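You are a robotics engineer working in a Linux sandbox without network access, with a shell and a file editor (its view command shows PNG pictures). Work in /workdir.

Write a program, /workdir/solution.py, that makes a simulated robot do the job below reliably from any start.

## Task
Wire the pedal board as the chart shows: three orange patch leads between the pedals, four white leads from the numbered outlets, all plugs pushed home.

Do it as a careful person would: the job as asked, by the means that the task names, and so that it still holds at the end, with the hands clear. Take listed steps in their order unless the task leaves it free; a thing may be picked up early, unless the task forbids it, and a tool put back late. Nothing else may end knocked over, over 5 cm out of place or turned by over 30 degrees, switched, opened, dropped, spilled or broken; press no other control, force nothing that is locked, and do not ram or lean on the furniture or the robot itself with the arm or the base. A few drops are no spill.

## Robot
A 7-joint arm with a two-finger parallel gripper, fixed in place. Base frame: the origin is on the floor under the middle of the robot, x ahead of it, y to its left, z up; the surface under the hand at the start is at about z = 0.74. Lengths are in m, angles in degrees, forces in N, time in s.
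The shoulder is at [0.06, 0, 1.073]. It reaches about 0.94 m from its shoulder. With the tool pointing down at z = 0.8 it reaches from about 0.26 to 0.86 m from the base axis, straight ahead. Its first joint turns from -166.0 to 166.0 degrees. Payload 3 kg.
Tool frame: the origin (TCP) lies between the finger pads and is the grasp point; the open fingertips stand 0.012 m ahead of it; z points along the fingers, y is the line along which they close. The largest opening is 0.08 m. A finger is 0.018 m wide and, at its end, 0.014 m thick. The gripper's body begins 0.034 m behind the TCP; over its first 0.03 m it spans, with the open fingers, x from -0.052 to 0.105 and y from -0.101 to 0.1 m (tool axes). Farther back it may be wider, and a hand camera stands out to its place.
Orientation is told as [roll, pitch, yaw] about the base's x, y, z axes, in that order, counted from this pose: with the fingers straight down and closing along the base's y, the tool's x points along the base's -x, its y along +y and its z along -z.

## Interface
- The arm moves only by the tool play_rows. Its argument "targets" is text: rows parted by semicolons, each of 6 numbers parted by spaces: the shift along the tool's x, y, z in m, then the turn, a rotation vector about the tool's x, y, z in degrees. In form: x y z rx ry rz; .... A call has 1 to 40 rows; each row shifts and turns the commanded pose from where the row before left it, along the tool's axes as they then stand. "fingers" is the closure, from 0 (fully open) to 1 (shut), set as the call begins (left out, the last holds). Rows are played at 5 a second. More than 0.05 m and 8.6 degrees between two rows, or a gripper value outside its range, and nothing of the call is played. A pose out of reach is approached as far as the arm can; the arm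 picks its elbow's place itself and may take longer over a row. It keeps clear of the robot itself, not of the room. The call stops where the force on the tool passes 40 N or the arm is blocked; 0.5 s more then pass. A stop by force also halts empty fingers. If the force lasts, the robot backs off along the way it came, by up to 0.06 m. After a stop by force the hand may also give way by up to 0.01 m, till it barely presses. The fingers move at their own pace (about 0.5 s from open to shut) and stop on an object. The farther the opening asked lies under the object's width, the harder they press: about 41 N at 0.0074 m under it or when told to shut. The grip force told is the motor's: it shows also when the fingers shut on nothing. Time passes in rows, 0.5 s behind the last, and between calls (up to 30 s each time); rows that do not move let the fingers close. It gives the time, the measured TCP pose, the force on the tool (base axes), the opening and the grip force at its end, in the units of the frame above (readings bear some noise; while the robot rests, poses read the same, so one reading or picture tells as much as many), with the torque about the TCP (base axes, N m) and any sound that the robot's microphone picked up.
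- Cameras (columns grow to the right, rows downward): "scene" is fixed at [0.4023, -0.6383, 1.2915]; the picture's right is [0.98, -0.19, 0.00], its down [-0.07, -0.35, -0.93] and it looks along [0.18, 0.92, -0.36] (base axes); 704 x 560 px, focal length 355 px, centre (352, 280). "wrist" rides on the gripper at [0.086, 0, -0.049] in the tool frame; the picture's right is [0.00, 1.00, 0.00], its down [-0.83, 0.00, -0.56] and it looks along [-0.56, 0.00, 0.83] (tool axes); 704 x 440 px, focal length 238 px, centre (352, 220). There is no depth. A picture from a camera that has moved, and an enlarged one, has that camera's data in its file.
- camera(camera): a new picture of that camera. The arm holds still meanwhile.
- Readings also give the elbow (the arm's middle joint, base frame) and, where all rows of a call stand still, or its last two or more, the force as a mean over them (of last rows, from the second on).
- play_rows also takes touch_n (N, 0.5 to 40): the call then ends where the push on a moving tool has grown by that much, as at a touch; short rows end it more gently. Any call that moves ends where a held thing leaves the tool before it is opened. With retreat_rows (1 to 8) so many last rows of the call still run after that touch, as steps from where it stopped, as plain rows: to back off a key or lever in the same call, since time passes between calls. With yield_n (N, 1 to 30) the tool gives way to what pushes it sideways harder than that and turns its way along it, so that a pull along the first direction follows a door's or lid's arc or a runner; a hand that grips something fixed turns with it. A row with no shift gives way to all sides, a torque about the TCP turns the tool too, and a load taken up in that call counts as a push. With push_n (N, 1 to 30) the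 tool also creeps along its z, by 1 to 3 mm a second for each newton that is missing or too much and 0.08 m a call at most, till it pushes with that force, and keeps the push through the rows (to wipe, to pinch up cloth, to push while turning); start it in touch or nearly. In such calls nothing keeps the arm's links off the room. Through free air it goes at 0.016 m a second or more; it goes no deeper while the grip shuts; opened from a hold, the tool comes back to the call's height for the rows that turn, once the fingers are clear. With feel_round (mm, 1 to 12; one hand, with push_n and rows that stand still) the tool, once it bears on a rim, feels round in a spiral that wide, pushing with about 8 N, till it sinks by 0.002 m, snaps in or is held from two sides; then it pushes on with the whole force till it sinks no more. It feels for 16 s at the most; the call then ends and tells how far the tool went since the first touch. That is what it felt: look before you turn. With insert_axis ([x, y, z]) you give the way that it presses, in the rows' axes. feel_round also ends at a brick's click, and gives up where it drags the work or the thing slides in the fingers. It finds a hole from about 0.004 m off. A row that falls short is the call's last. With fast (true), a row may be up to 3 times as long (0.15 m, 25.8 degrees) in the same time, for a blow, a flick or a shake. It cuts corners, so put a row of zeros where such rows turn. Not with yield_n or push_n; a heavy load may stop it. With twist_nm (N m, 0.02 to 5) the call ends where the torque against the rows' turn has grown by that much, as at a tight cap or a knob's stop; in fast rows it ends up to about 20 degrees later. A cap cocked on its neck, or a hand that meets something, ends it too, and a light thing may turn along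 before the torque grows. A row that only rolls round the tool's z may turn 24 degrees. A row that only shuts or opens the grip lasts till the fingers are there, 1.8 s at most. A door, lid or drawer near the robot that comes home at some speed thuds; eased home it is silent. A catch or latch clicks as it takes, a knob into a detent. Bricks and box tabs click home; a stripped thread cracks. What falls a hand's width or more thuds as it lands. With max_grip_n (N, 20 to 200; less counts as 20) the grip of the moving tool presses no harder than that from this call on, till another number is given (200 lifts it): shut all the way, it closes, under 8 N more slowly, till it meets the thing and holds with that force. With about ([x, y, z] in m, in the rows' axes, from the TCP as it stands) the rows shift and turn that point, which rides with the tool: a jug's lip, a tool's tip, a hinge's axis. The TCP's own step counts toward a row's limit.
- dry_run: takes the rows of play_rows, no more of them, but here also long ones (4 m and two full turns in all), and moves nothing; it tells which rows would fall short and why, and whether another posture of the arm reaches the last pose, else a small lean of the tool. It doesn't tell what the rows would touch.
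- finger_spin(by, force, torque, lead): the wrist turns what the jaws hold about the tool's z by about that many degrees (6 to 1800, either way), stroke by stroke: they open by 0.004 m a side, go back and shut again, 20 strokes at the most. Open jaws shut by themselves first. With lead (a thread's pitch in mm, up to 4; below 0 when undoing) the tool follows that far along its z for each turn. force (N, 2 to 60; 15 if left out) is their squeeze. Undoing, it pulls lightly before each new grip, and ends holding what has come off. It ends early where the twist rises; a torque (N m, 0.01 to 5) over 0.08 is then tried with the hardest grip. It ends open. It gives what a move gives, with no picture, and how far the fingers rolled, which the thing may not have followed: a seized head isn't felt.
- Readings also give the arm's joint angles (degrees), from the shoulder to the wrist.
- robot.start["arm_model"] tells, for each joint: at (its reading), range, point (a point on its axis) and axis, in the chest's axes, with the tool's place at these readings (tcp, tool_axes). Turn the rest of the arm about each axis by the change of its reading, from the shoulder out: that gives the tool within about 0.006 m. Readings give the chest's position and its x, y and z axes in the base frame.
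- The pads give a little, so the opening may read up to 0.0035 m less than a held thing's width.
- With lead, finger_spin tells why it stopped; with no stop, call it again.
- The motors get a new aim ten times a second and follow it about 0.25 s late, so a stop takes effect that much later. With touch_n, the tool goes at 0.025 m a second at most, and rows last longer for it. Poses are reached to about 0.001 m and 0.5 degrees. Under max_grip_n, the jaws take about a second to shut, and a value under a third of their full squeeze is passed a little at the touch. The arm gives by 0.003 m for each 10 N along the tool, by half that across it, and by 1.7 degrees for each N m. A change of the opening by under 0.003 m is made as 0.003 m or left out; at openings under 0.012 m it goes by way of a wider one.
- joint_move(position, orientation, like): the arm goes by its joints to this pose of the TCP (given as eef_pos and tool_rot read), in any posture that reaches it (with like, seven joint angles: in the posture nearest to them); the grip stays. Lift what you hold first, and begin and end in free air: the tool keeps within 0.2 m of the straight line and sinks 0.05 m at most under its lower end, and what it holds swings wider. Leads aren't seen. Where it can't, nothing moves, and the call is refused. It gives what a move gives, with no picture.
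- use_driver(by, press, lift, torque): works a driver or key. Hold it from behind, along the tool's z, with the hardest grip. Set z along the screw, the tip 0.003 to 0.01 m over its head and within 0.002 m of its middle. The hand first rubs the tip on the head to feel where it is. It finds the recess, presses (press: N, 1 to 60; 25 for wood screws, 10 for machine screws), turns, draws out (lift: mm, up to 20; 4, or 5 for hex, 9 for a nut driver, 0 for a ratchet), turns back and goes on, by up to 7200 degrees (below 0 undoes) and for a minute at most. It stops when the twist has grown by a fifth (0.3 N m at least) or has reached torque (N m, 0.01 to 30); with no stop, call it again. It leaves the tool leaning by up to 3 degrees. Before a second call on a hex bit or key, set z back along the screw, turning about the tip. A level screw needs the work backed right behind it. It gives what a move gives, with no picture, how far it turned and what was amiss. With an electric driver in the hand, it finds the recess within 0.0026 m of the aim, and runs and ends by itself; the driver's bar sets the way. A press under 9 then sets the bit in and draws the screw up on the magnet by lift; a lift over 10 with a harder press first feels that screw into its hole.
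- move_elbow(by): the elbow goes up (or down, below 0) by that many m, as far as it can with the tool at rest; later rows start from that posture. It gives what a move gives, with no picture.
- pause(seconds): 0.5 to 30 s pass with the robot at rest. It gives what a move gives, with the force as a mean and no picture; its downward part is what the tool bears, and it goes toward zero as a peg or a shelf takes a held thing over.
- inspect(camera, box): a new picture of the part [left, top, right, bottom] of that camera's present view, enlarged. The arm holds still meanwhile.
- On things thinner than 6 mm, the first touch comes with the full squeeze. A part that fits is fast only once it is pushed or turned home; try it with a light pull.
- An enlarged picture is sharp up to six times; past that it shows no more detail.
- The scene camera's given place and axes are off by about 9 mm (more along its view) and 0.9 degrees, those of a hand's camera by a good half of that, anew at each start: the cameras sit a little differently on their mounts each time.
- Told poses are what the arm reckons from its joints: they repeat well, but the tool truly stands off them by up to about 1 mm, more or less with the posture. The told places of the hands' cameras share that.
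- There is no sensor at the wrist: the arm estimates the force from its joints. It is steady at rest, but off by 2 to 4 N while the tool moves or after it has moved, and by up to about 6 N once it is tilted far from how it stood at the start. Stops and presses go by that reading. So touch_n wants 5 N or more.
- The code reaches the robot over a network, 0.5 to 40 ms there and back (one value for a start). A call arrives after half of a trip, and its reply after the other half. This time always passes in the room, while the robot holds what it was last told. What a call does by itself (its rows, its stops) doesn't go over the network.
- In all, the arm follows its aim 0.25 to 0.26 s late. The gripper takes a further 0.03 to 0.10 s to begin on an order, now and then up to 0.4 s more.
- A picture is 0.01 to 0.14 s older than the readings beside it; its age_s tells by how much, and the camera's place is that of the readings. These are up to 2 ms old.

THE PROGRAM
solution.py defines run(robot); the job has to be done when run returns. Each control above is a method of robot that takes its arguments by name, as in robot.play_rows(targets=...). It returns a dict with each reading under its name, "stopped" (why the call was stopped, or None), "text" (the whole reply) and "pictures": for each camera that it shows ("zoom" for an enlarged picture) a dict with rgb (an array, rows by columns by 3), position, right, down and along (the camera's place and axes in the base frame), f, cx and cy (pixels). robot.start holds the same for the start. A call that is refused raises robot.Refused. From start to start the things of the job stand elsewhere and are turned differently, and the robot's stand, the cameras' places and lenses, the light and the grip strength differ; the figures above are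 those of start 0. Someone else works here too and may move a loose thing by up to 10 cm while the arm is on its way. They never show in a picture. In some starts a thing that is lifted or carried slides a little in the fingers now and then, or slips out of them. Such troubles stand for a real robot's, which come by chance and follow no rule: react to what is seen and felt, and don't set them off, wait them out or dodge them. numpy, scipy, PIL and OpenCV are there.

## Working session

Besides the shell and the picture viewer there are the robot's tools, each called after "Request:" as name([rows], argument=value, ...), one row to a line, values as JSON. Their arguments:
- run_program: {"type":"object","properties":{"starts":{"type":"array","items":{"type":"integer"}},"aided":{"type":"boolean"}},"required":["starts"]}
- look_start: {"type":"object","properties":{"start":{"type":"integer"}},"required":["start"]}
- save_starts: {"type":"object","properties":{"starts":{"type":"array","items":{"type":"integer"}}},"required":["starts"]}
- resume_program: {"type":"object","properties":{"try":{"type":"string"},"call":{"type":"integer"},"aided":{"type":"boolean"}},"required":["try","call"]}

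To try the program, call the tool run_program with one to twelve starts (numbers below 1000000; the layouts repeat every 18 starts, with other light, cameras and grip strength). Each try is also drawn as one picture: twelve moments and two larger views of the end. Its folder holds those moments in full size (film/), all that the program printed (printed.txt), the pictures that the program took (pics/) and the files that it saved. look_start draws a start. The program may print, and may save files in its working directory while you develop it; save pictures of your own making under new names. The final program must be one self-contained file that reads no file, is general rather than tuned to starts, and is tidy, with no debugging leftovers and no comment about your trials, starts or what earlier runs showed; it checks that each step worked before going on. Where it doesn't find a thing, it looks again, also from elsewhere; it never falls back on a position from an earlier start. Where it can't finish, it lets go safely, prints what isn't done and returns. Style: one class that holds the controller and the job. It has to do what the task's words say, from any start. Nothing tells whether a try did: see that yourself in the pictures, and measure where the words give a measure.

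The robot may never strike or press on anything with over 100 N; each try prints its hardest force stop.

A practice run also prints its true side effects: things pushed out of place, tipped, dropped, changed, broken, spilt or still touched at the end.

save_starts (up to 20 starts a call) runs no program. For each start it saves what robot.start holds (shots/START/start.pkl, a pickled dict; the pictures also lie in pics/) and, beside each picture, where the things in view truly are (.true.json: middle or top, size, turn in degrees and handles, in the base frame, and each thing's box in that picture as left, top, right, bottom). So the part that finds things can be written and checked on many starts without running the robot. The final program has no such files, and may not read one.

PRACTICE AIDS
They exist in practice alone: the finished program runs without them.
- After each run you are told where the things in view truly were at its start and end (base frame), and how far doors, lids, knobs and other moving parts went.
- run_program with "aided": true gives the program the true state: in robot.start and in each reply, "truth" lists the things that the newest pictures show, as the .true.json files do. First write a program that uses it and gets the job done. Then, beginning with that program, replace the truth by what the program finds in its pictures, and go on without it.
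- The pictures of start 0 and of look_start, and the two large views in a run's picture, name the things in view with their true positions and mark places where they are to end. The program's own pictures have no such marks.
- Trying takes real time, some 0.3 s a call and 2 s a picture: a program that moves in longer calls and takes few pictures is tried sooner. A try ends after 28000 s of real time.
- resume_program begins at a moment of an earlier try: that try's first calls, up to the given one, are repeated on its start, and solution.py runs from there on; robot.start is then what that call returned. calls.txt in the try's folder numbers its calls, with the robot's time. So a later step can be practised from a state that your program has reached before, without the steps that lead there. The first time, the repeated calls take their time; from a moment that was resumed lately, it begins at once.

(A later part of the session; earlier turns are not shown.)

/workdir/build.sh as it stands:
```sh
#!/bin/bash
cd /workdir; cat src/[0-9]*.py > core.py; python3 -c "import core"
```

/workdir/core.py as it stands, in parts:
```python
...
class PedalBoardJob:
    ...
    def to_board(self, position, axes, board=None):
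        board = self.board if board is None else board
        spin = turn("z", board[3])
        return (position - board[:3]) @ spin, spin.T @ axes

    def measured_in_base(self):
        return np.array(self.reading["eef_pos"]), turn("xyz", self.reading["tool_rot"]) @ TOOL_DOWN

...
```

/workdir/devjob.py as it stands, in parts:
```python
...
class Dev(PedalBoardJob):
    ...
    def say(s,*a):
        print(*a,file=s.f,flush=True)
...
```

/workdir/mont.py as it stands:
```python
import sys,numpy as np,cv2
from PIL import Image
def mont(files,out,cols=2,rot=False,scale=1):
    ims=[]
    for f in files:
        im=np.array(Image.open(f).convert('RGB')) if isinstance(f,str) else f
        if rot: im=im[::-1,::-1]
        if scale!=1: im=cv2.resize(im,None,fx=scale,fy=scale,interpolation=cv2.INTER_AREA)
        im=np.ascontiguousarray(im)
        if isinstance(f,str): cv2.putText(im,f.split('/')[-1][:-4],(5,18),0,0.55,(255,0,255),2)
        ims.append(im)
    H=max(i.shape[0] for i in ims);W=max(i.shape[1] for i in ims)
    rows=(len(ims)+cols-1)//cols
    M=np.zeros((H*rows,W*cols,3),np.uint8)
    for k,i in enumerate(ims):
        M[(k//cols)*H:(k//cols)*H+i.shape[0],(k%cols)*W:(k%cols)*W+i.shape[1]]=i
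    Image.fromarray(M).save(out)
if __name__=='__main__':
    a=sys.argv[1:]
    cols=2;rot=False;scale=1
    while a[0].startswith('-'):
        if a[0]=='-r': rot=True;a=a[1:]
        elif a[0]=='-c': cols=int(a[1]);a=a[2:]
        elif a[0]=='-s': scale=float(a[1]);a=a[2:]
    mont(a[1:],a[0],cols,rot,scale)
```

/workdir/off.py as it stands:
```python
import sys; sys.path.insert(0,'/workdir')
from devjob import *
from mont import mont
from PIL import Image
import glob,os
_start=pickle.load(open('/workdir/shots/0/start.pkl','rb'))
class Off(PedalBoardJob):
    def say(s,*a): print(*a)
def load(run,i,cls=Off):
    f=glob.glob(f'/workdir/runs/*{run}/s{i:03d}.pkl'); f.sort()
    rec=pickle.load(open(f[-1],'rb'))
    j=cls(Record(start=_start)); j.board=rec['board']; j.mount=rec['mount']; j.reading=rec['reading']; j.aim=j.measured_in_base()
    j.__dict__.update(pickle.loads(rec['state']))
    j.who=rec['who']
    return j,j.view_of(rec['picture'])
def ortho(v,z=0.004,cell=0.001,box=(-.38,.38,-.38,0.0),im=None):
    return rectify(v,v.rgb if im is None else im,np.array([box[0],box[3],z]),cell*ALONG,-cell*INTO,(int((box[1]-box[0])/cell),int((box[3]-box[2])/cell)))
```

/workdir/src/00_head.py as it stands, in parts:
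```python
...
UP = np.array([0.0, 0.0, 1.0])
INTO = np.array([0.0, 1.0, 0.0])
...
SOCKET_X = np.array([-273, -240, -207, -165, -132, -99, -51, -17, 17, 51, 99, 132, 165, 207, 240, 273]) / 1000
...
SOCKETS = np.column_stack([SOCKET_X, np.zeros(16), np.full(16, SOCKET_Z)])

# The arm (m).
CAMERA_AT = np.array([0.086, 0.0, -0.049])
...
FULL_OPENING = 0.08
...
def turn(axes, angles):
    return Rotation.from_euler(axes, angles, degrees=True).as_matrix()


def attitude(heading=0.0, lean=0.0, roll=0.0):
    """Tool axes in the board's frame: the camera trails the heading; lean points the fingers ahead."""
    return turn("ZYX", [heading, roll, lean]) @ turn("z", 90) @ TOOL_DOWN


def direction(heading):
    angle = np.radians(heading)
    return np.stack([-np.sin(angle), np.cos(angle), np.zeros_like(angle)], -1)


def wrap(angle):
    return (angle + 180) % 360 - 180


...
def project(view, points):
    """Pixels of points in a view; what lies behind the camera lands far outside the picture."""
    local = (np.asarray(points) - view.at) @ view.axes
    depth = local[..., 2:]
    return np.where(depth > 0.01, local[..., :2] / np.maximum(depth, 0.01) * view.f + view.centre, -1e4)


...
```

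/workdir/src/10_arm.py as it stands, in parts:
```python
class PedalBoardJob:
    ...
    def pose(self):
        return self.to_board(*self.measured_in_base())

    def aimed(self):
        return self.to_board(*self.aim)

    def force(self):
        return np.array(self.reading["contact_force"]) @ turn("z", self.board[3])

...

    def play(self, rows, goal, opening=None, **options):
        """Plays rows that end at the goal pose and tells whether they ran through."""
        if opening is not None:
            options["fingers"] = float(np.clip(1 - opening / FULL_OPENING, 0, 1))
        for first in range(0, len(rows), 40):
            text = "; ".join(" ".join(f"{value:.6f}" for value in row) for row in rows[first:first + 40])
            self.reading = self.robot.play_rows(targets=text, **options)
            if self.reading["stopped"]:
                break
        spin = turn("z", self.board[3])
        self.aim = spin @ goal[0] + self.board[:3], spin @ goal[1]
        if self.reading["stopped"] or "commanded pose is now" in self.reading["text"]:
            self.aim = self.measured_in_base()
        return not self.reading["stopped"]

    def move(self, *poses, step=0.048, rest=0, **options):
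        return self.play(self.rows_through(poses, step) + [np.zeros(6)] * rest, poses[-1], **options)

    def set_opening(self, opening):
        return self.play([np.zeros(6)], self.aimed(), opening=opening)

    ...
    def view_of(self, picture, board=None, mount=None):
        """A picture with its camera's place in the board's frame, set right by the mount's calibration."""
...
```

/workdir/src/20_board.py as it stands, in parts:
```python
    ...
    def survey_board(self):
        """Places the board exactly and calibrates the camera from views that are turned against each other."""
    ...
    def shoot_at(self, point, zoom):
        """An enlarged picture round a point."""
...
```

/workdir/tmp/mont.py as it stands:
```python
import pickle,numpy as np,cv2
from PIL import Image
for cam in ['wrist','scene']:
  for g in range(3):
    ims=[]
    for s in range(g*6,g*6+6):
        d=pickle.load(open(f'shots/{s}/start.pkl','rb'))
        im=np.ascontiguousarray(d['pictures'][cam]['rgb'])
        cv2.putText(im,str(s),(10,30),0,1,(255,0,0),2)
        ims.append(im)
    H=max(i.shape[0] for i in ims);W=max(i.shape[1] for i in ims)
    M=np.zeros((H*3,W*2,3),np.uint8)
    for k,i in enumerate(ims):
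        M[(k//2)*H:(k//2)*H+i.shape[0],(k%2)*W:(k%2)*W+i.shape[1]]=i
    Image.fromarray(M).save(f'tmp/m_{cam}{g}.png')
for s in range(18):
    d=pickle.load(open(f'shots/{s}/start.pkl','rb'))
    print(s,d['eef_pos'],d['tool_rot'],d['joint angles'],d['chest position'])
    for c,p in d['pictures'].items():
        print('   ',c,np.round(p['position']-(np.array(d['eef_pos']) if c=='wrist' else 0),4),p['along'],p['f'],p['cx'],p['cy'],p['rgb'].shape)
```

View /workdir/tmp/a.png

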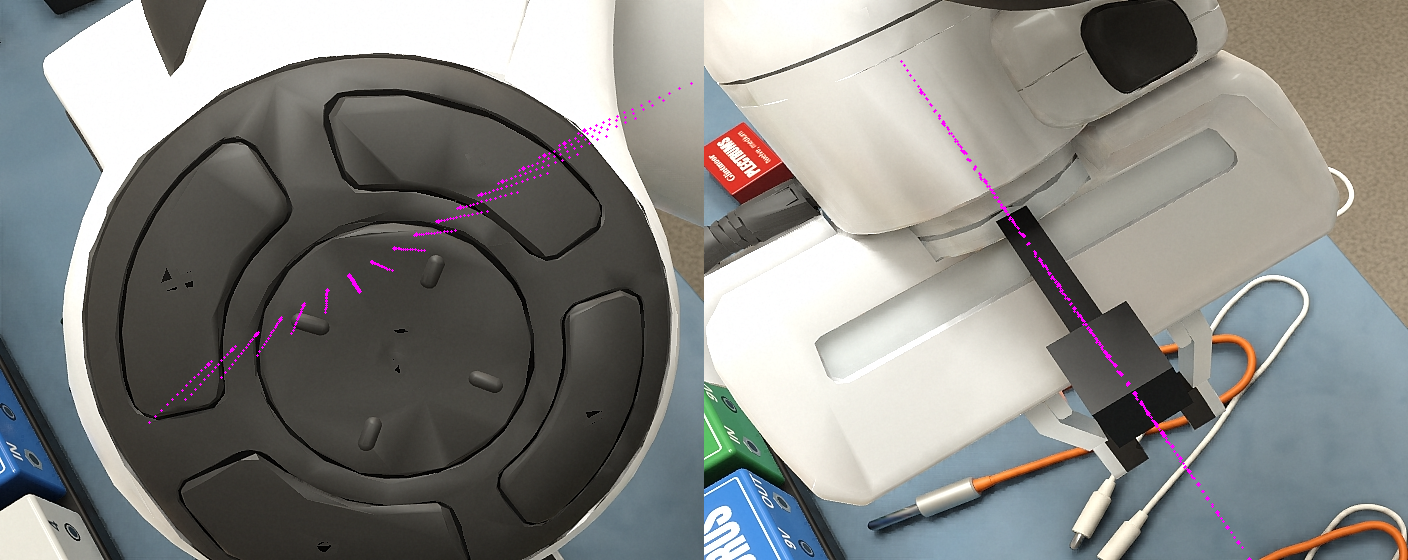

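```bash
cd /workdir && cat > tmp/h.py <<'E'
import sys; sys.path.insert(0,'/workdir')
from off import *
ims=[]
for run in ('007_start0','007_start10'):
    for i in (5,7,8):
        j,v=load(run,i); ims.append(v.rgb)
mont(ims,'/workdir/tmp/a.png',3,rot=True,scale=0.8)
E
python3 tmp/h.py
```

```text
(no output)
```

View /workdir/tmp/a.png

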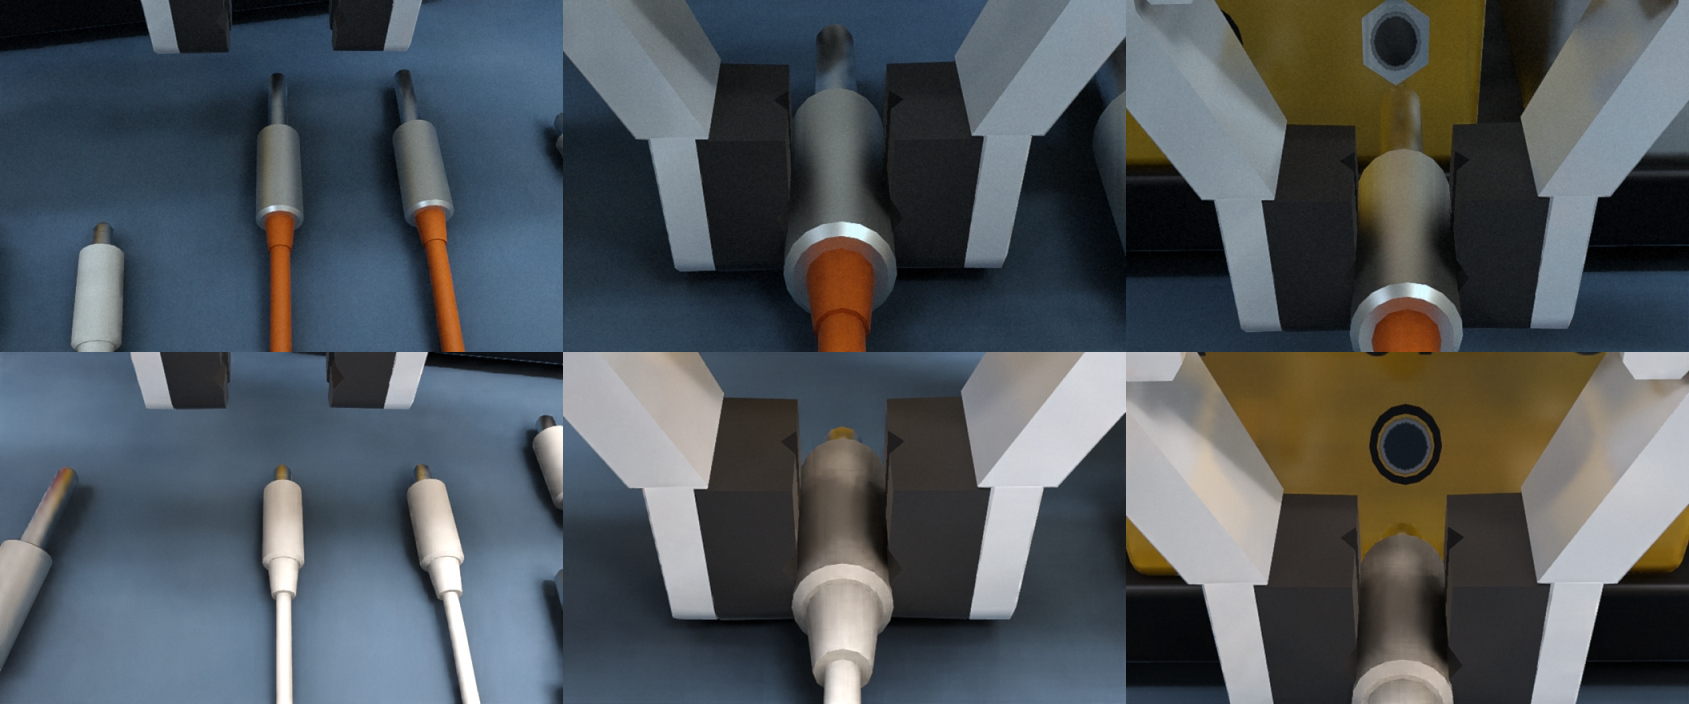

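```bash
cd /workdir && cat > tmp/h.py <<'E'
import sys; sys.path.insert(0,'/workdir')
from off import *
ims=[]
for run in ('006_start14','006_start8','006_start10','006_start6'):
    j,v=load(run,5); ims.append(ortho(v,box=(-.40,.40,-.40,0.03)))
mont(ims,'/workdir/tmp/a.png',2)
import json
t=json.load(open(glob.glob('/workdir/shots/0/pics/*scene*.true.json')[0]))
t=t if isinstance(t,list) else t[list(t)[0]]
for x in t[:40]: print(json.dumps(x)[:330])
E
python3 tmp/h.py | head -24
```

```text
Traceback (most recent call last):
  File "/workdir/tmp/h.py", line 10, in <module>
    for x in t[:40]: print(json.dumps(x)[:330])
             ~^^^^^
TypeError: 'float' object is not subscriptable
```

View /workdir/tmp/a.png

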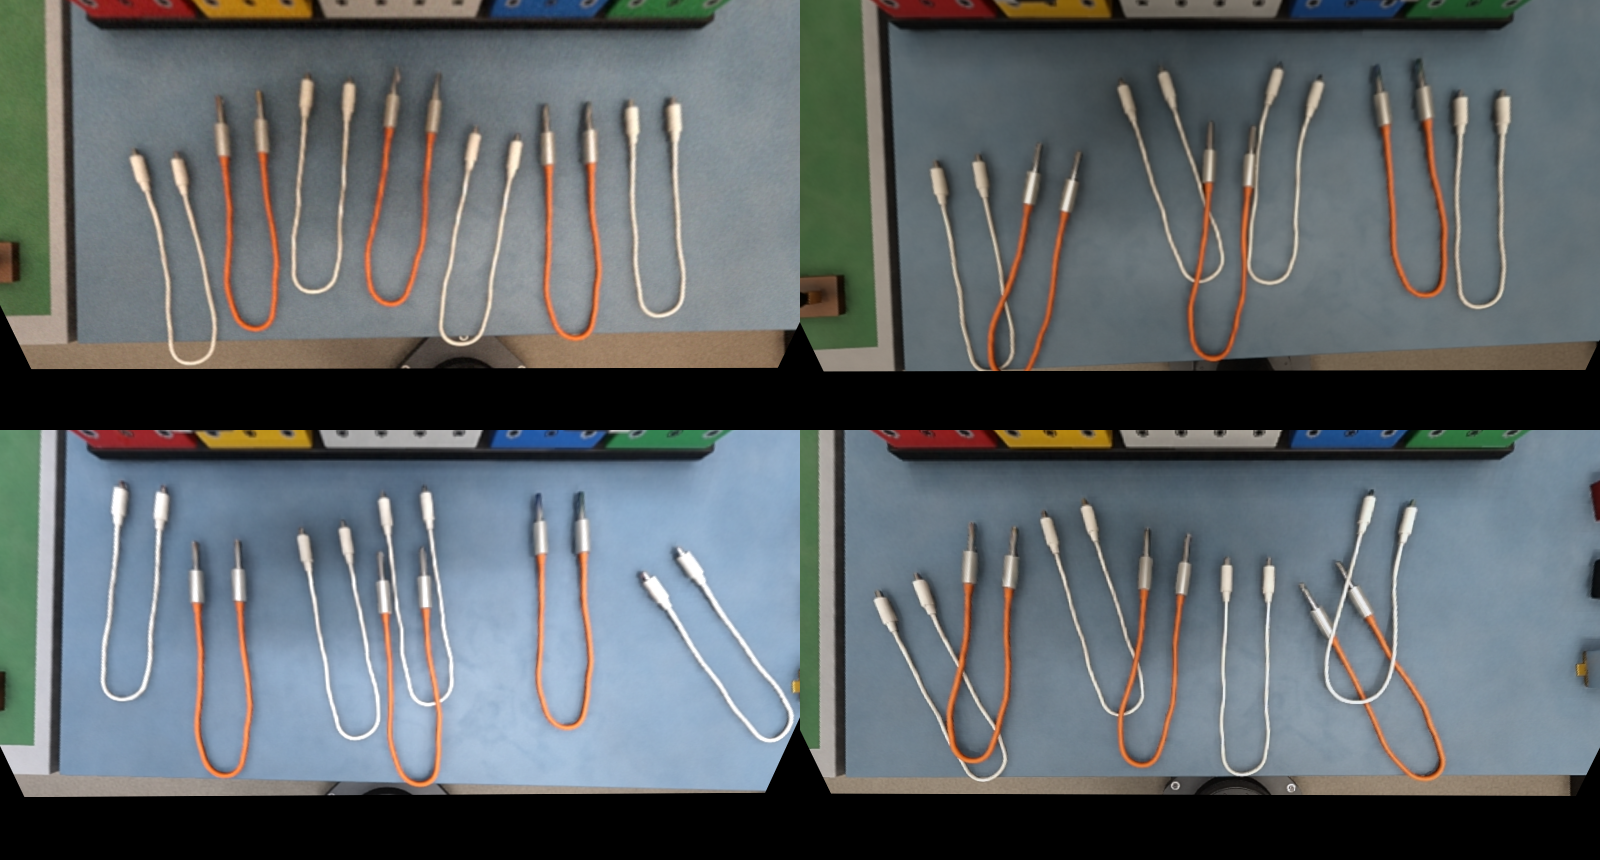

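```bash
cd /workdir && python3 - <<'E'
import json,glob
t=json.load(open(glob.glob('/workdir/shots/0/pics/*scene*.true.json')[0]))
print(t.keys())
for k in t:
    if isinstance(t[k],list):
        for x in t[k][:60]: print(json.dumps(x)[:260])
E
ls runs/007_start14; tail -22 runs/007_start14/log.txt | cut -c1-300
```

```text
dict_keys(['time_s', 'things'])
{"name": "power lead", "centre": [0.075, 0.468, 0.742], "corners": [[0.01, 0.421, 0.74], [0.033, 0.403, 0.741], [0.154, 0.517, 0.745], [0.125, 0.547, 0.745]], "top_z": 0.745, "box": [174, 311, 228, 336]}
{"name": "power plug", "centre": [0.14, 0.562, 0.745], "size": [0.011, 0.011, 0.045], "yaw": 135.0, "tilt": 90, "foot_top_z": [0.74, 0.751], "box": [220, 306, 231, 312]}
{"name": "power plug", "centre": [0.169, 0.532, 0.745], "size": [0.011, 0.011, 0.045], "yaw": 135.0, "tilt": 90, "foot_top_z": [0.74, 0.751], "box": [227, 309, 238, 315]}
{"name": "patch lead", "centre": [0.136, 0.497, 0.744], "corners": [[0.086, 0.44, 0.746], [0.215, 0.538, 0.746], [0.19, 0.569, 0.746], [0.072, 0.462, 0.745]], "top_z": 0.746, "box": [197, 307, 247, 327]}
{"name": "patch plug", "centre": [0.216, 0.591, 0.746], "size": [0.013, 0.013, 0.071], "yaw": 131.0, "tilt": 90, "foot_top_z": [0.74, 0.753], "box": [240, 300, 257, 308]}
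{"name": "patch plug", "centre": [0.242, 0.56, 0.746], "size": [0.013, 0.013, 0.071], "yaw": 129.0, "tilt": 90, "foot_top_z": [0.74, 0.753], "box": [246, 303, 264, 311]}
{"name": "power lead", "centre": [0.201, 0.424, 0.742], "corners": [[0.133, 0.383, 0.742], [0.157, 0.36, 0.742], [0.272, 0.475, 0.745], [0.256, 0.503, 0.745]], "top_z": 0.745, "box": [213, 314, 262, 339]}
{"name": "power plug", "centre": [0.269, 0.52, 0.745], "size": [0.011, 0.011, 0.045], "yaw": 142.0, "tilt": 90, "foot_top_z": [0.74, 0.751]}
{"name": "power plug", "centre": [0.287, 0.49, 0.745], "size": [0.011, 0.011, 0.045], "yaw": 136.0, "tilt": 90, "foot_top_z": [0.74, 0.751], "box": [262, 312, 272, 318]}
{"name": "patch lead", "centre": [0.269, 0.395, 0.743], "corners": [[0.217, 0.341, 0.743], [0.351, 0.432, 0.746], [0.325, 0.463, 0.746], [0.203, 0.363, 0.742]], "top_z": 0.746, "box": [235, 317, 286, 341]}
{"name": "patch plug", "centre": [0.353, 0.485, 0.746], "size": [0.013, 0.013, 0.071], "yaw": 128.0, "tilt": 90, "foot_top_z": [0.74, 0.753], "box": [278, 310, 295, 319]}
{"name": "patch plug", "centre": [0.379, 0.452, 0.746], "size": [0.013, 0.013, 0.071], "yaw": 126.0, "tilt": 90, "foot_top_z": [0.74, 0.753], "box": [286, 314, 303, 322]}
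{"name": "power lead", "centre": [0.34, 0.313, 0.742], "corners": [[0.274, 0.267, 0.742], [0.297, 0.248, 0.742], [0.42, 0.362, 0.745], [0.39, 0.392, 0.745]], "top_z": 0.745, "box": [257, 326, 308, 356]}
{"name": "power plug", "centre": [0.405, 0.407, 0.745], "size": [0.011, 0.011, 0.045], "yaw": 134.0, "tilt": 90, "foot_top_z": [0.74, 0.751], "box": [298, 321, 308, 328]}
{"name": "power plug", "centre": [0.435, 0.377, 0.745], "size": [0.011, 0.011, 0.045], "yaw": 134.0, "tilt": 90, "foot_top_z": [0.74, 0.751], "box": [308, 325, 317, 331]}
{"name": "patch lead", "centre": [0.431, 0.245, 0.743], "corners": [[0.382, 0.191, 0.742], [0.403, 0.175, 0.743], [0.493, 0.31, 0.746], [0.456, 0.331, 0.746]], "top_z": 0.746, "box": [295, 334, 333, 368]}
calls.txt
film
film.png
log.txt
pics
printed.txt
s000.pkl
s001.pkl
s002.pkl
s003.pkl
s004.pkl
s005.pkl
s006.pkl
s007.pkl
s008.pkl
s009.pkl
s010.pkl
s011.pkl
s012.pkl
s013.pkl
s014.pkl
s015.pkl
s016.pkl
solution.py
TEST 0 -1 0 0
  [probe] t 24.8 rows 1 at [-237.7   -24.43   52.34] err [ 0.51 -1.2  -0.04] [-0.13  0.06  0.16] F [-0.4 -4.3  2.2] gap 9.5 q4 59 {'touch_n': 9}  real 8/145
    tip [ 0.42  3.77 -1.11]
  shot 12 probe
  [probe] t 25.6 rows 1 at [-237.1   -34.18   53.94] err [ 1.1   0.05 -0.94] [-0.13  0.06  0.16] F [-1.1 -0.7 -2. ] gap 9.5 q4 64   real 5/153
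TEST 0 1.5 0 0
  [probe] t 26.5 rows 1 at [-237.86  -23.44   54.84] err [ 0.35 -0.21 -0.04] [-0.23  0.06  0.16] F [-1.3 -1.2  0.9] gap 0.0 q4 59 {'touch_n': 9} ['heard: thud', 'stopped in row 1: the held thing left the tool; the commanded pose is now the measured one'] real 7/160
    tip [0.26 4.74 1.34]
  shot 13 probe
  [probe] t 27.3 rows 1 at [-239.52  -33.37   53.54] err [0.68 0.86 0.16] [-0.03  0.15  0.08] F [-1.4 -1.  -0.1] gap 0.0 q4 63   real 5/169
TEST -2 0 0 0
  [probe] t 28.2 rows 1 at [-239.98  -23.48   53.24] err [ 0.23 -0.25 -0.14] [-0.23  0.06  0.16] F [1.1 0.4 0.2] gap 0.0 q4 58 {'touch_n': 9}  real 6/175
    tip [-1.86  4.71 -0.26]
  shot 14 probe
  [home] t 29.0 rows 1 at [-237.31  -34.53   52.44] err [ 0.89 -0.3  -0.94] [-0.13  0.06  0.16] F [ 0.1 -1.1  0.2] gap 0.0 q4 64   real 2/180
  [home] t 30.4 rows 1 at [-238.55  -12.35   53.34] err [-0.34  0.38 -0.04] [-0.13  0.15  0.18] F [-0.1  0.5 -1.1] gap 0.0 q4 53 {'touch_n': 30}  real 4/184
    tip [-0.46 15.85 -0.1 ]
  [home] t 31.1 rows 1 at [-237.44  -18.69   53.24] err [ 0.76  0.04 -0.14] [-0.13  0.06  0.16] F [ 0.6  0.4 -0.8] gap 0.0 q4 56   real 2/186
  [home] t 32.1 rows 1 at [-237.52  -18.62   53.44] err [0.69 0.1  0.06] [-0.13  0.06  0.16] F [-0.2  0.5 -0.9] gap 19.1 q4 56   real 3/188
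  shot 15 home
  [home] t 33.0 rows 2 at [-237.3   -18.97  102.34] err [ 0.91 -0.25 -1.04] [-0.13  0.06  0.16] F [-1.3 -2.2 -1.7] gap 19.1 q4 60   real 3/194
  shot 16 home
```

```bash
cd /workdir && cat > tmp/h.py <<'E'
import sys; sys.path.insert(0,'/workdir')
from off import *
import off
m=off._start['arm_model']
for k in m: print(k,np.round(m[k],4).tolist())
for run in ('007_start14','007_start0','007_start8','007_start10'):
  for i in (2,4,5,8,11,15):
    try: j,v=load(run,i)
    except Exception as e: continue
    p,R=j.measured_in_base()
    for L in (0.2104,):
        w=p-R[:,2]*L-j.shoulder; a=w@R[:,2]; b=np.linalg.norm(w-a*R[:,2])
        print(run,i,j.reading['joint angles'],'%.3f'%np.hypot(a,b-0.088), j.to_board(j.shoulder,np.eye(3))[0].round(3))
ims=[]
for i in (5,7,8):
    j,v=load('007_start14',i); ims.append(v.rgb)
for r in (14,8,0):
    ims.append(cv2.resize(np.array(Image.open(sorted(glob.glob(f'/workdir/runs/007_start{r}/film/*'))[-1]).convert('RGB')),(704,440))[::-1,::-1])
print(sorted(glob.glob(f'/workdir/runs/007_start{r}/film/*')))
mont(ims,'/workdir/tmp/a.png',3,rot=True,scale=0.75)
E
python3 tmp/h.py
```

```text
at [83.64, 0.86, 0.01, 121.9, 0.0, 57.23, 83.62]
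range [[-164.0, 164.0], [-99.0, 99.0], [-164.0, 164.0], [6.0, 174.0], [-164.0, 164.0], [-33.0, 179.0], [-209.0, 119.0]]
point [[0.06, 0.0, 0.0], [0.06, 0.0, 0.0], [0.0605, 0.0047, 0.316], [0.0697, 0.0867, 0.3147], [0.1104, 0.452, 0.1763], [0.1104, 0.452, 0.1763], [0.1201, 0.5395, 0.0694]]
axis [[0.0, 0.0, 1.0], [-0.9938, 0.1108, 0.0], [0.0017, 0.0149, 0.9999], [-0.9938, 0.1108, 0.0], [0.0931, 0.8358, -0.5411], [-0.9939, 0.1107, -0.0001], [0.0001, 0.0002, -1.0]]Traceback (most recent call last):
  File "/workdir/tmp/h.py", line 5, in <module>
    for k in m: print(k,np.round(m[k],4).tolist())
                        ~~~~~~~~^^^^^^^^
    return _wrapfunc(a, 'round', decimals=decimals, out=out)
    return _wrapit(obj, method, *args, **kwds)
    result = getattr(arr, method)(*args, **kwds)
numpy._core._exceptions._UFuncOutputCastingError: Cannot cast ufunc 'multiply' output from dtype('float64') to dtype('bool') with casting rule 'same_kind'
```

View /workdir/tmp/a.png

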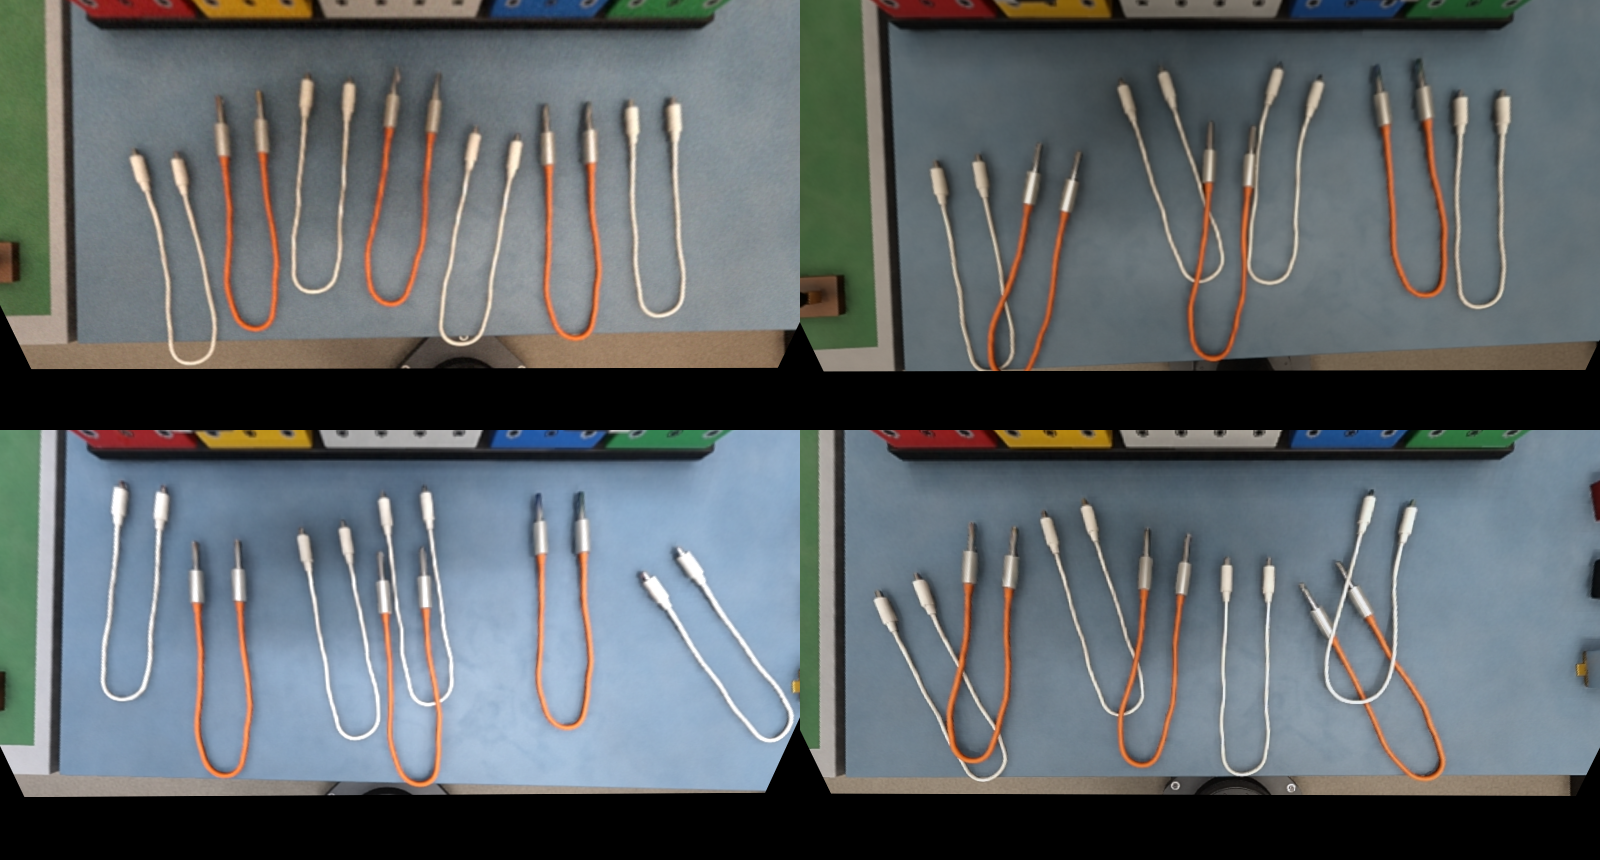

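```bash
cd /workdir && sed -i 's/^for k in m: .*$/print(m["tcp"])/' tmp/h.py && python3 tmp/h.py
```

```text
[0.1201, 0.5395, -0.0306]
007_start14 2 [55.3, 40.6, 10.5, 81.2, -0.9, 75.7, 19.6] 0.642 [ 0.22 -0.71  0.33]
007_start14 4 [60.9, 30.8, 5.2, 108.3, -4.1, 40.9, 24.6] 0.547 [ 0.24 -0.71  0.33]
007_start14 5 [83.9, 50.2, 1.7, 87.5, -18.2, 28.4, 40.0] 0.619 [ 0.24 -0.71  0.33]
007_start14 8 [77.0, 61.2, 3.9, 70.6, -10.0, 29.0, 43.7] 0.666 [ 0.24 -0.71  0.33]
007_start14 11 [75.8, 67.3, 4.8, 59.1, -9.3, 34.4, 41.0] 0.689 [ 0.24 -0.71  0.33]
007_start14 15 [75.7, 68.7, 4.8, 56.4, -9.2, 35.7, 40.6] 0.694 [ 0.24 -0.71  0.33]
007_start0 2 [54.7, 21.0, -0.9, 112.1, 2.1, 64.9, 3.5] 0.532 [ 0.05 -0.64  0.33]
007_start0 4 [58.8, 15.4, -4.0, 133.9, 1.6, 30.5, 5.1] 0.431 [ 0.06 -0.64  0.33]
007_start0 5 [65.2, 27.5, -5.4, 125.4, 5.1, 27.4, 17.9] 0.471 [ 0.06 -0.64  0.33]
007_start0 8 [66.1, 32.4, -2.0, 119.1, 2.0, 28.2, 14.1] 0.500 [ 0.06 -0.64  0.33]
007_start0 11 [64.9, 36.9, -1.7, 110.5, 1.8, 32.7, 13.5] 0.537 [ 0.06 -0.64  0.33]
007_start0 15 [64.2, 36.6, -1.1, 110.6, 1.1, 33.0, 13.6] 0.536 [ 0.06 -0.64  0.33]
007_start8 2 [37.7, 17.6, 22.8, 120.0, -1.6, 60.5, 18.7] 0.498 [ 0.16 -0.58  0.33]
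007_start8 4 [46.1, 12.3, 15.4, 139.6, -6.8, 28.5, 24.9] 0.401 [ 0.17 -0.58  0.33]
007_start8 5 [63.5, 23.5, 13.2, 134.4, -13.0, 23.3, 58.7] 0.426 [ 0.17 -0.58  0.33]
007_start8 8 [61.0, 36.4, 14.2, 113.3, -16.3, 32.1, 44.3] 0.523 [ 0.17 -0.58  0.33]
007_start8 11 [58.6, 41.1, 15.7, 103.9, -13.8, 39.3, 39.2] 0.563 [ 0.17 -0.58  0.33]
007_start8 15 [59.4, 42.6, 14.4, 101.8, -15.3, 37.9, 40.1] 0.570 [ 0.17 -0.58  0.33]
007_start10 2 [48.2, 36.7, -2.5, 87.0, 1.5, 74.6, -0.6] 0.625 [ 0.   -0.73  0.33]
007_start10 4 [50.2, 27.2, -4.0, 114.2, 2.8, 38.6, -1.9] 0.522 [-0.   -0.73  0.33]
007_start10 5 [56.1, 38.5, -1.4, 104.5, 1.7, 36.8, -2.4] 0.561 [-0.   -0.73  0.33]
007_start10 8 [59.3, 46.7, -2.4, 91.1, 2.8, 42.4, 9.1] 0.610 [-0.   -0.73  0.33]
007_start10 11 [58.6, 51.6, -2.3, 82.0, 2.7, 46.5, 9.3] 0.637 [-0.   -0.73  0.33]
007_start10 15 [58.2, 51.5, -1.8, 81.9, 2.4, 47.0, 9.3] 0.638 [-0.   -0.73  0.33]
['/workdir/runs/007_start0/film/00_0s.png', '/workdir/runs/007_start0/film/01_5s.png', '/workdir/runs/007_start0/film/02_5s.png', '/workdir/runs/007_start0/film/03_11s.png', '/workdir/runs/007_start0/film/04_16s.png', '/workdir/runs/007_start0/film/05_21s.png', '/workdir/runs/007_start0/film/06_21s.png', '/workdir/runs/007_start0/film/07_26s.png', '/workdir/runs/007_start0/film/08_33s.png', '/workdir/runs/007_start0/film/09_38s.png', '/workdir/runs/007_start0/film/10_38s.png', '/workdir/runs/007_start0/film/11_41s.png']
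```

View /workdir/tmp/a.png

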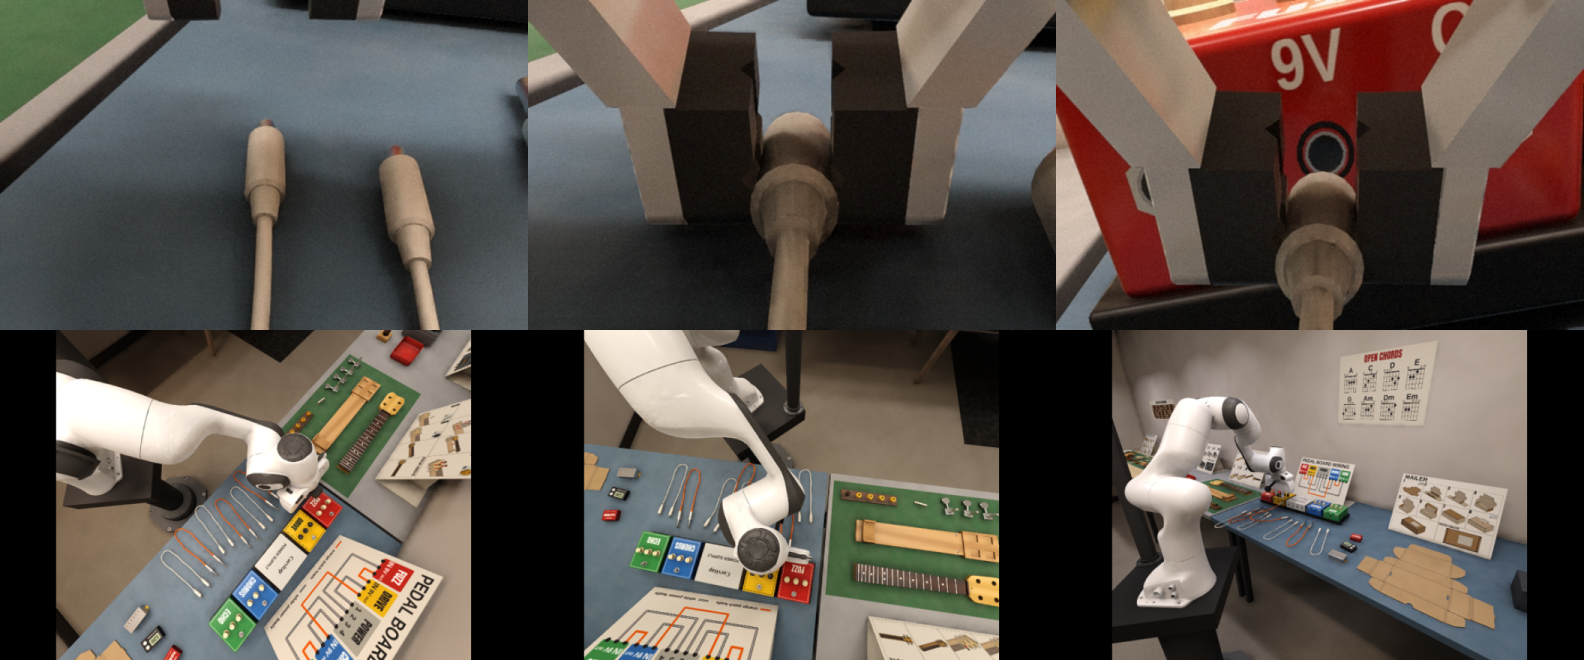

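```bash
cd /workdir && python3 - <<'E'
import re
s=open('src/10_arm.py').read()
a=s.index('    def play(self'); b=s.index('    def move(self')
s=s[:a]+'''    def play(self, rows, goal, opening=None, **options):
        """Plays rows that end at the goal pose and tells whether they ran through."""
        if opening is not None:
            options["fingers"] = float(np.clip(1 - opening / FULL_OPENING, 0, 1))
        for first in range(0, len(rows), 40):
            text = "; ".join(" ".join(f"{value:.6f}" for value in row) for row in rows[first:first + 40])
            self.reading = self.robot.play_rows(targets=text, **options)
            if self.reading["stopped"]:
                break
        spin = turn("z", self.board[3])
        begin, self.aim = self.aim[0], (spin @ goal[0] + self.board[:3], spin @ goal[1])
        if "on the row's line" in self.reading["text"]:
            line = self.aim[0] - begin
            share = (self.measured_in_base()[0] - begin) @ line / max(line @ line, 1e-12)
            self.aim = begin + share * line, self.aim[1]
        elif self.reading["stopped"] or "commanded pose is now" in self.reading["text"]:
            self.aim = self.measured_in_base()
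        return not self.reading["stopped"]

'''+s[b:]
open('src/10_arm.py','w').write(s)
s=open('src/00_head.py').read()
s=s.replace('''# The arm (m).''','''# The plugs (m): lengths count from the middle of the body.
PLUGS = {"patch": Record(radius=0.0065, half=0.016, tip=0.046, boot=0.025, pin=0.003, cord=0.003),
         "power": Record(radius=0.0055, half=0.01325, tip=0.02275, boot=0.02225, pin=0.00275, cord=0.002)}
CORD_LENGTH = 0.36

# The arm (m).''')
open('src/00_head.py','w').write(s)
E
./build.sh
cat > solution.py <<'E'
import sys; sys.path.insert(0,'/workdir')
from devjob import *
import os
START=int(os.getcwd().split('start')[-1])
class J(Dev):
    KEEP=('tp','held','kind','sock')
    def shoot(s,box=None):
        r=s.robot.camera(camera='wrist') if box is None else s.robot.inspect(camera='wrist',box=[int(v) for v in box])
        s.tp=[]
        for t in r['truth']:
            if 'plug' in t['name']:
                s.tp.append((t['name'].split()[0],s.to_board(np.array(t['centre']),np.eye(3))[0],wrap(t['yaw']-180-s.board[3]),t.get('tilt')))
        v=s.view_of(r['pictures']['wrist' if box is None else 'zoom'])
        import inspect
        who=[f.function for f in inspect.stack(0)[1:4] if f.function not in('shoot_at',)][0]
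        rec=dict(picture=v.picture,who=who,board=s.board.copy(),mount=s.mount.copy(),truth=r['truth'],reading={k:x for k,x in s.reading.items() if k not in('pictures','truth')},
                 state=pickle.dumps({k:x for k,x in s.__dict__.items() if k in s.KEEP}))
        pickle.dump(rec,open('s%03d.pkl'%s.nshot,'wb')); s.say('  shot',s.nshot,who); s.nshot+=1
        return v
    def stretch(s,p,R):
        w=p-R[:,2]*0.2104-s.to_board(s.shoulder,np.eye(3))[0]; a=w@R[:,2]
        return np.hypot(a,np.linalg.norm(w-a*R[:,2])-0.088)
    def over(s):
        R=attitude(0,-22); s.move((np.array([0,-0.17,0.40])-R@CAMERA_AT,R),rest=1,opening=0.08)
        s.shoot_at(np.array([-0.19,-0.18,0]),2.1); s.shoot_at(np.array([0.19,-0.18,0]),2.1); s.shoot()
        out=[]
        for k,(kind,p,h,tilt) in enumerate(s.tp):
            if k<len(s.heads) and abs(wrap(h-s.heads[k]))>90: h=wrap(h+180)
            g=PLUGS[kind]; out.append(Record(kind=kind,at=p-direction(h)*(g.tip-g.boot)/2,heading=h,tilt=tilt))
        s.heads=[o.heading for o in out]
        s.say('PLUGS',' '.join('%d:(%.0f,%.0f,%.0f|%.0f,%s)'%(k,*(o.at*1e3),o.heading,o.tilt) for k,o in enumerate(out)))
        return out
    def plumb(s,pl):
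        R=attitude(0,-15); s.move((pl.at+0.19*UP-R@CAMERA_AT,R),rest=1,opening=2*PLUGS[pl.kind].radius+0.008); s.shoot_at(pl.at,3)
    def hover(s,pl,g,R):
        s.move((g+0.06*UP,R),rest=1); s.shoot_at(pl.at,2.5)
    def gripped(s,pl): s.shoot_at(pl.at,4)
    def front(s,c): s.shoot_at(c,3.6)
    def after(s,k): s.shoot_at(SOCKETS[k]-0.015*INTO,3.5)
    def one(s,pl,k,var):
        g=PLUGS[pl.kind]; s.kind=pl.kind; s.sock=k
        roll=0;lean=0
        for lean in np.arange(0,20.1,1):
            roll=np.sign(s.to_board(s.shoulder,np.eye(3))[0][0]-SOCKET_X[k])*min(8,lean*0.7)
            if s.stretch(SOCKETS[k]-0.015*INTO,attitude(0,lean,roll))<0.695: break
        if pl.at[1]>-0.062: lean=max(lean,16)
        s.say('ONE',pl,k,'lean',lean,roll)
        R=attitude(pl.heading,lean); a=np.radians(lean)
        z=0.0005+0.012*np.cos(a)+0.009*np.sin(a)+max(0,pl.at[2]-g.radius-0.002)
        at=pl.at.copy(); at[2]=max(at[2],g.radius) if at[2]>g.radius+0.002 else g.radius
        grip=at-direction(pl.heading)*(0.002+(z-at[2])*np.tan(a)); grip[2]=z
        s.plumb(pl); s.hover(pl,grip,R)
        s.move((grip,R),touch_n=12) if 0 else s.move((grip,R))
        q=s.pose(); s.set_opening(0); s.held=(at-q[0])@q[1]; s.held[1]=0; s.gripped(pl)
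        if not 2*g.radius-0.003<s.reading['finger_gap']<2*g.radius: s.say('BAD GRIP'); s.set_opening(0.02); s.move((grip+0.08*UP,R)); return False
        Q=attitude(0,lean,roll); S=SOCKETS[k]-Q@s.held-g.tip*INTO; pre=S-0.025*INTO
        H=0.075 if var!=1 else 0.13
        back=max(0,at[1]+g.tip+0.03)
        up=np.r_[grip[0],grip[1]-back,H]
        way=[(grip+[0,-back,0.015],R),(up,R),(np.r_[pre[:2],H],Q),(pre,Q)]
        if not s.move(*way,step=(0.010,0.045,0.045)[var],rest=1): s.say('DROP'); s.set_opening(0.02); return False
        s.front(SOCKETS[k]-(0.025+g.tip*0.75)*INTO)
        depth=g.tip-g.half
        s.move((S-0.004*INTO,Q))
        e=s.pose()[0]-(S-0.004*INTO); e[1]=0; S=S-0.7*e
        tip=lambda: (s.pose()[0]+s.pose()[1]@s.held+g.tip*INTO-SOCKETS[k])*1e3
        s.move((S+0.5*depth*INTO,Q),touch_n=12); s.say('    tip',tip())
        snap=False
        if tip()[1]>1.5:
            for over in (0.003,0.006,0.009,0.012,0.015):
                ok=s.move((S+(depth+over)*INTO,Q),touch_n=38); s.say('    tip',tip())
                if 'snap' in s.reading['text']: snap=True; break
                if s.reading['finger_gap']<0.005 or s.force()[1]<-36: break
        s.say('SNAP' if snap else 'NOSNAP')
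        s.move((S+min(depth,tip()[1]/1e3)*INTO,Q)); s.set_opening(2*g.radius+0.006)
        s.move((s.aimed()[0]+[0,-0.0,0.055],Q),rest=1); s.after(k)
        return snap
def hand(j):
    robot=j.robot; c=j.view_of(robot.start['pictures']['scene']); out=[]
    p=np.array([0.3,-0.2,0.3]); d=p-c.at; d/=np.linalg.norm(d)
    for mode in (0,1):
        z=-UP+d*d[2]; z/=np.linalg.norm(z)
        if mode==0: y=d if d@attitude()[:,1]>0 else -d; R=np.column_stack([np.cross(y,z),y,z])
        else: R=R@turn('z',50)
        j.move((p,R),rest=2,opening=0.02)
        m=project(c,p-R[:,2]*0.05); box=np.r_[m-[55,44],m+[55,44]].clip(0,[704,560,704,560]).astype(int).tolist()
        out.append((j.view_of(robot.inspect(camera='scene',box=box)['pictures']['zoom']),j.pose()))
    pickle.dump(out,open('hand.pkl','wb'))
def run(robot):
    j=J(robot); j.survey_board(); j.heads=[0]*14
    var=(START//18)%3
    if START==18: hand(j)
    W={0:(1,7),1:(2,3),2:(4,6),3:(5,10),4:(9,11),5:(12,13),6:(8,14)}
    for lead in (1,5,2,4,3,0,6):
        P=j.over()
        ends=sorted((2*lead,2*lead+1),key=lambda k:P[k].at[0])
        todo=list(zip(ends,W[lead])); todo.sort(key=lambda t:abs(P[t[0]].at[0]-SOCKET_X[t[1]]))
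        for n,(e,k) in enumerate(todo):
            if n: P=j.over()
            if len(P)!=14: j.say('truth short'); return
            j.one(P[e],k,var)
    j.over()
E
```

```text
(no output)
```

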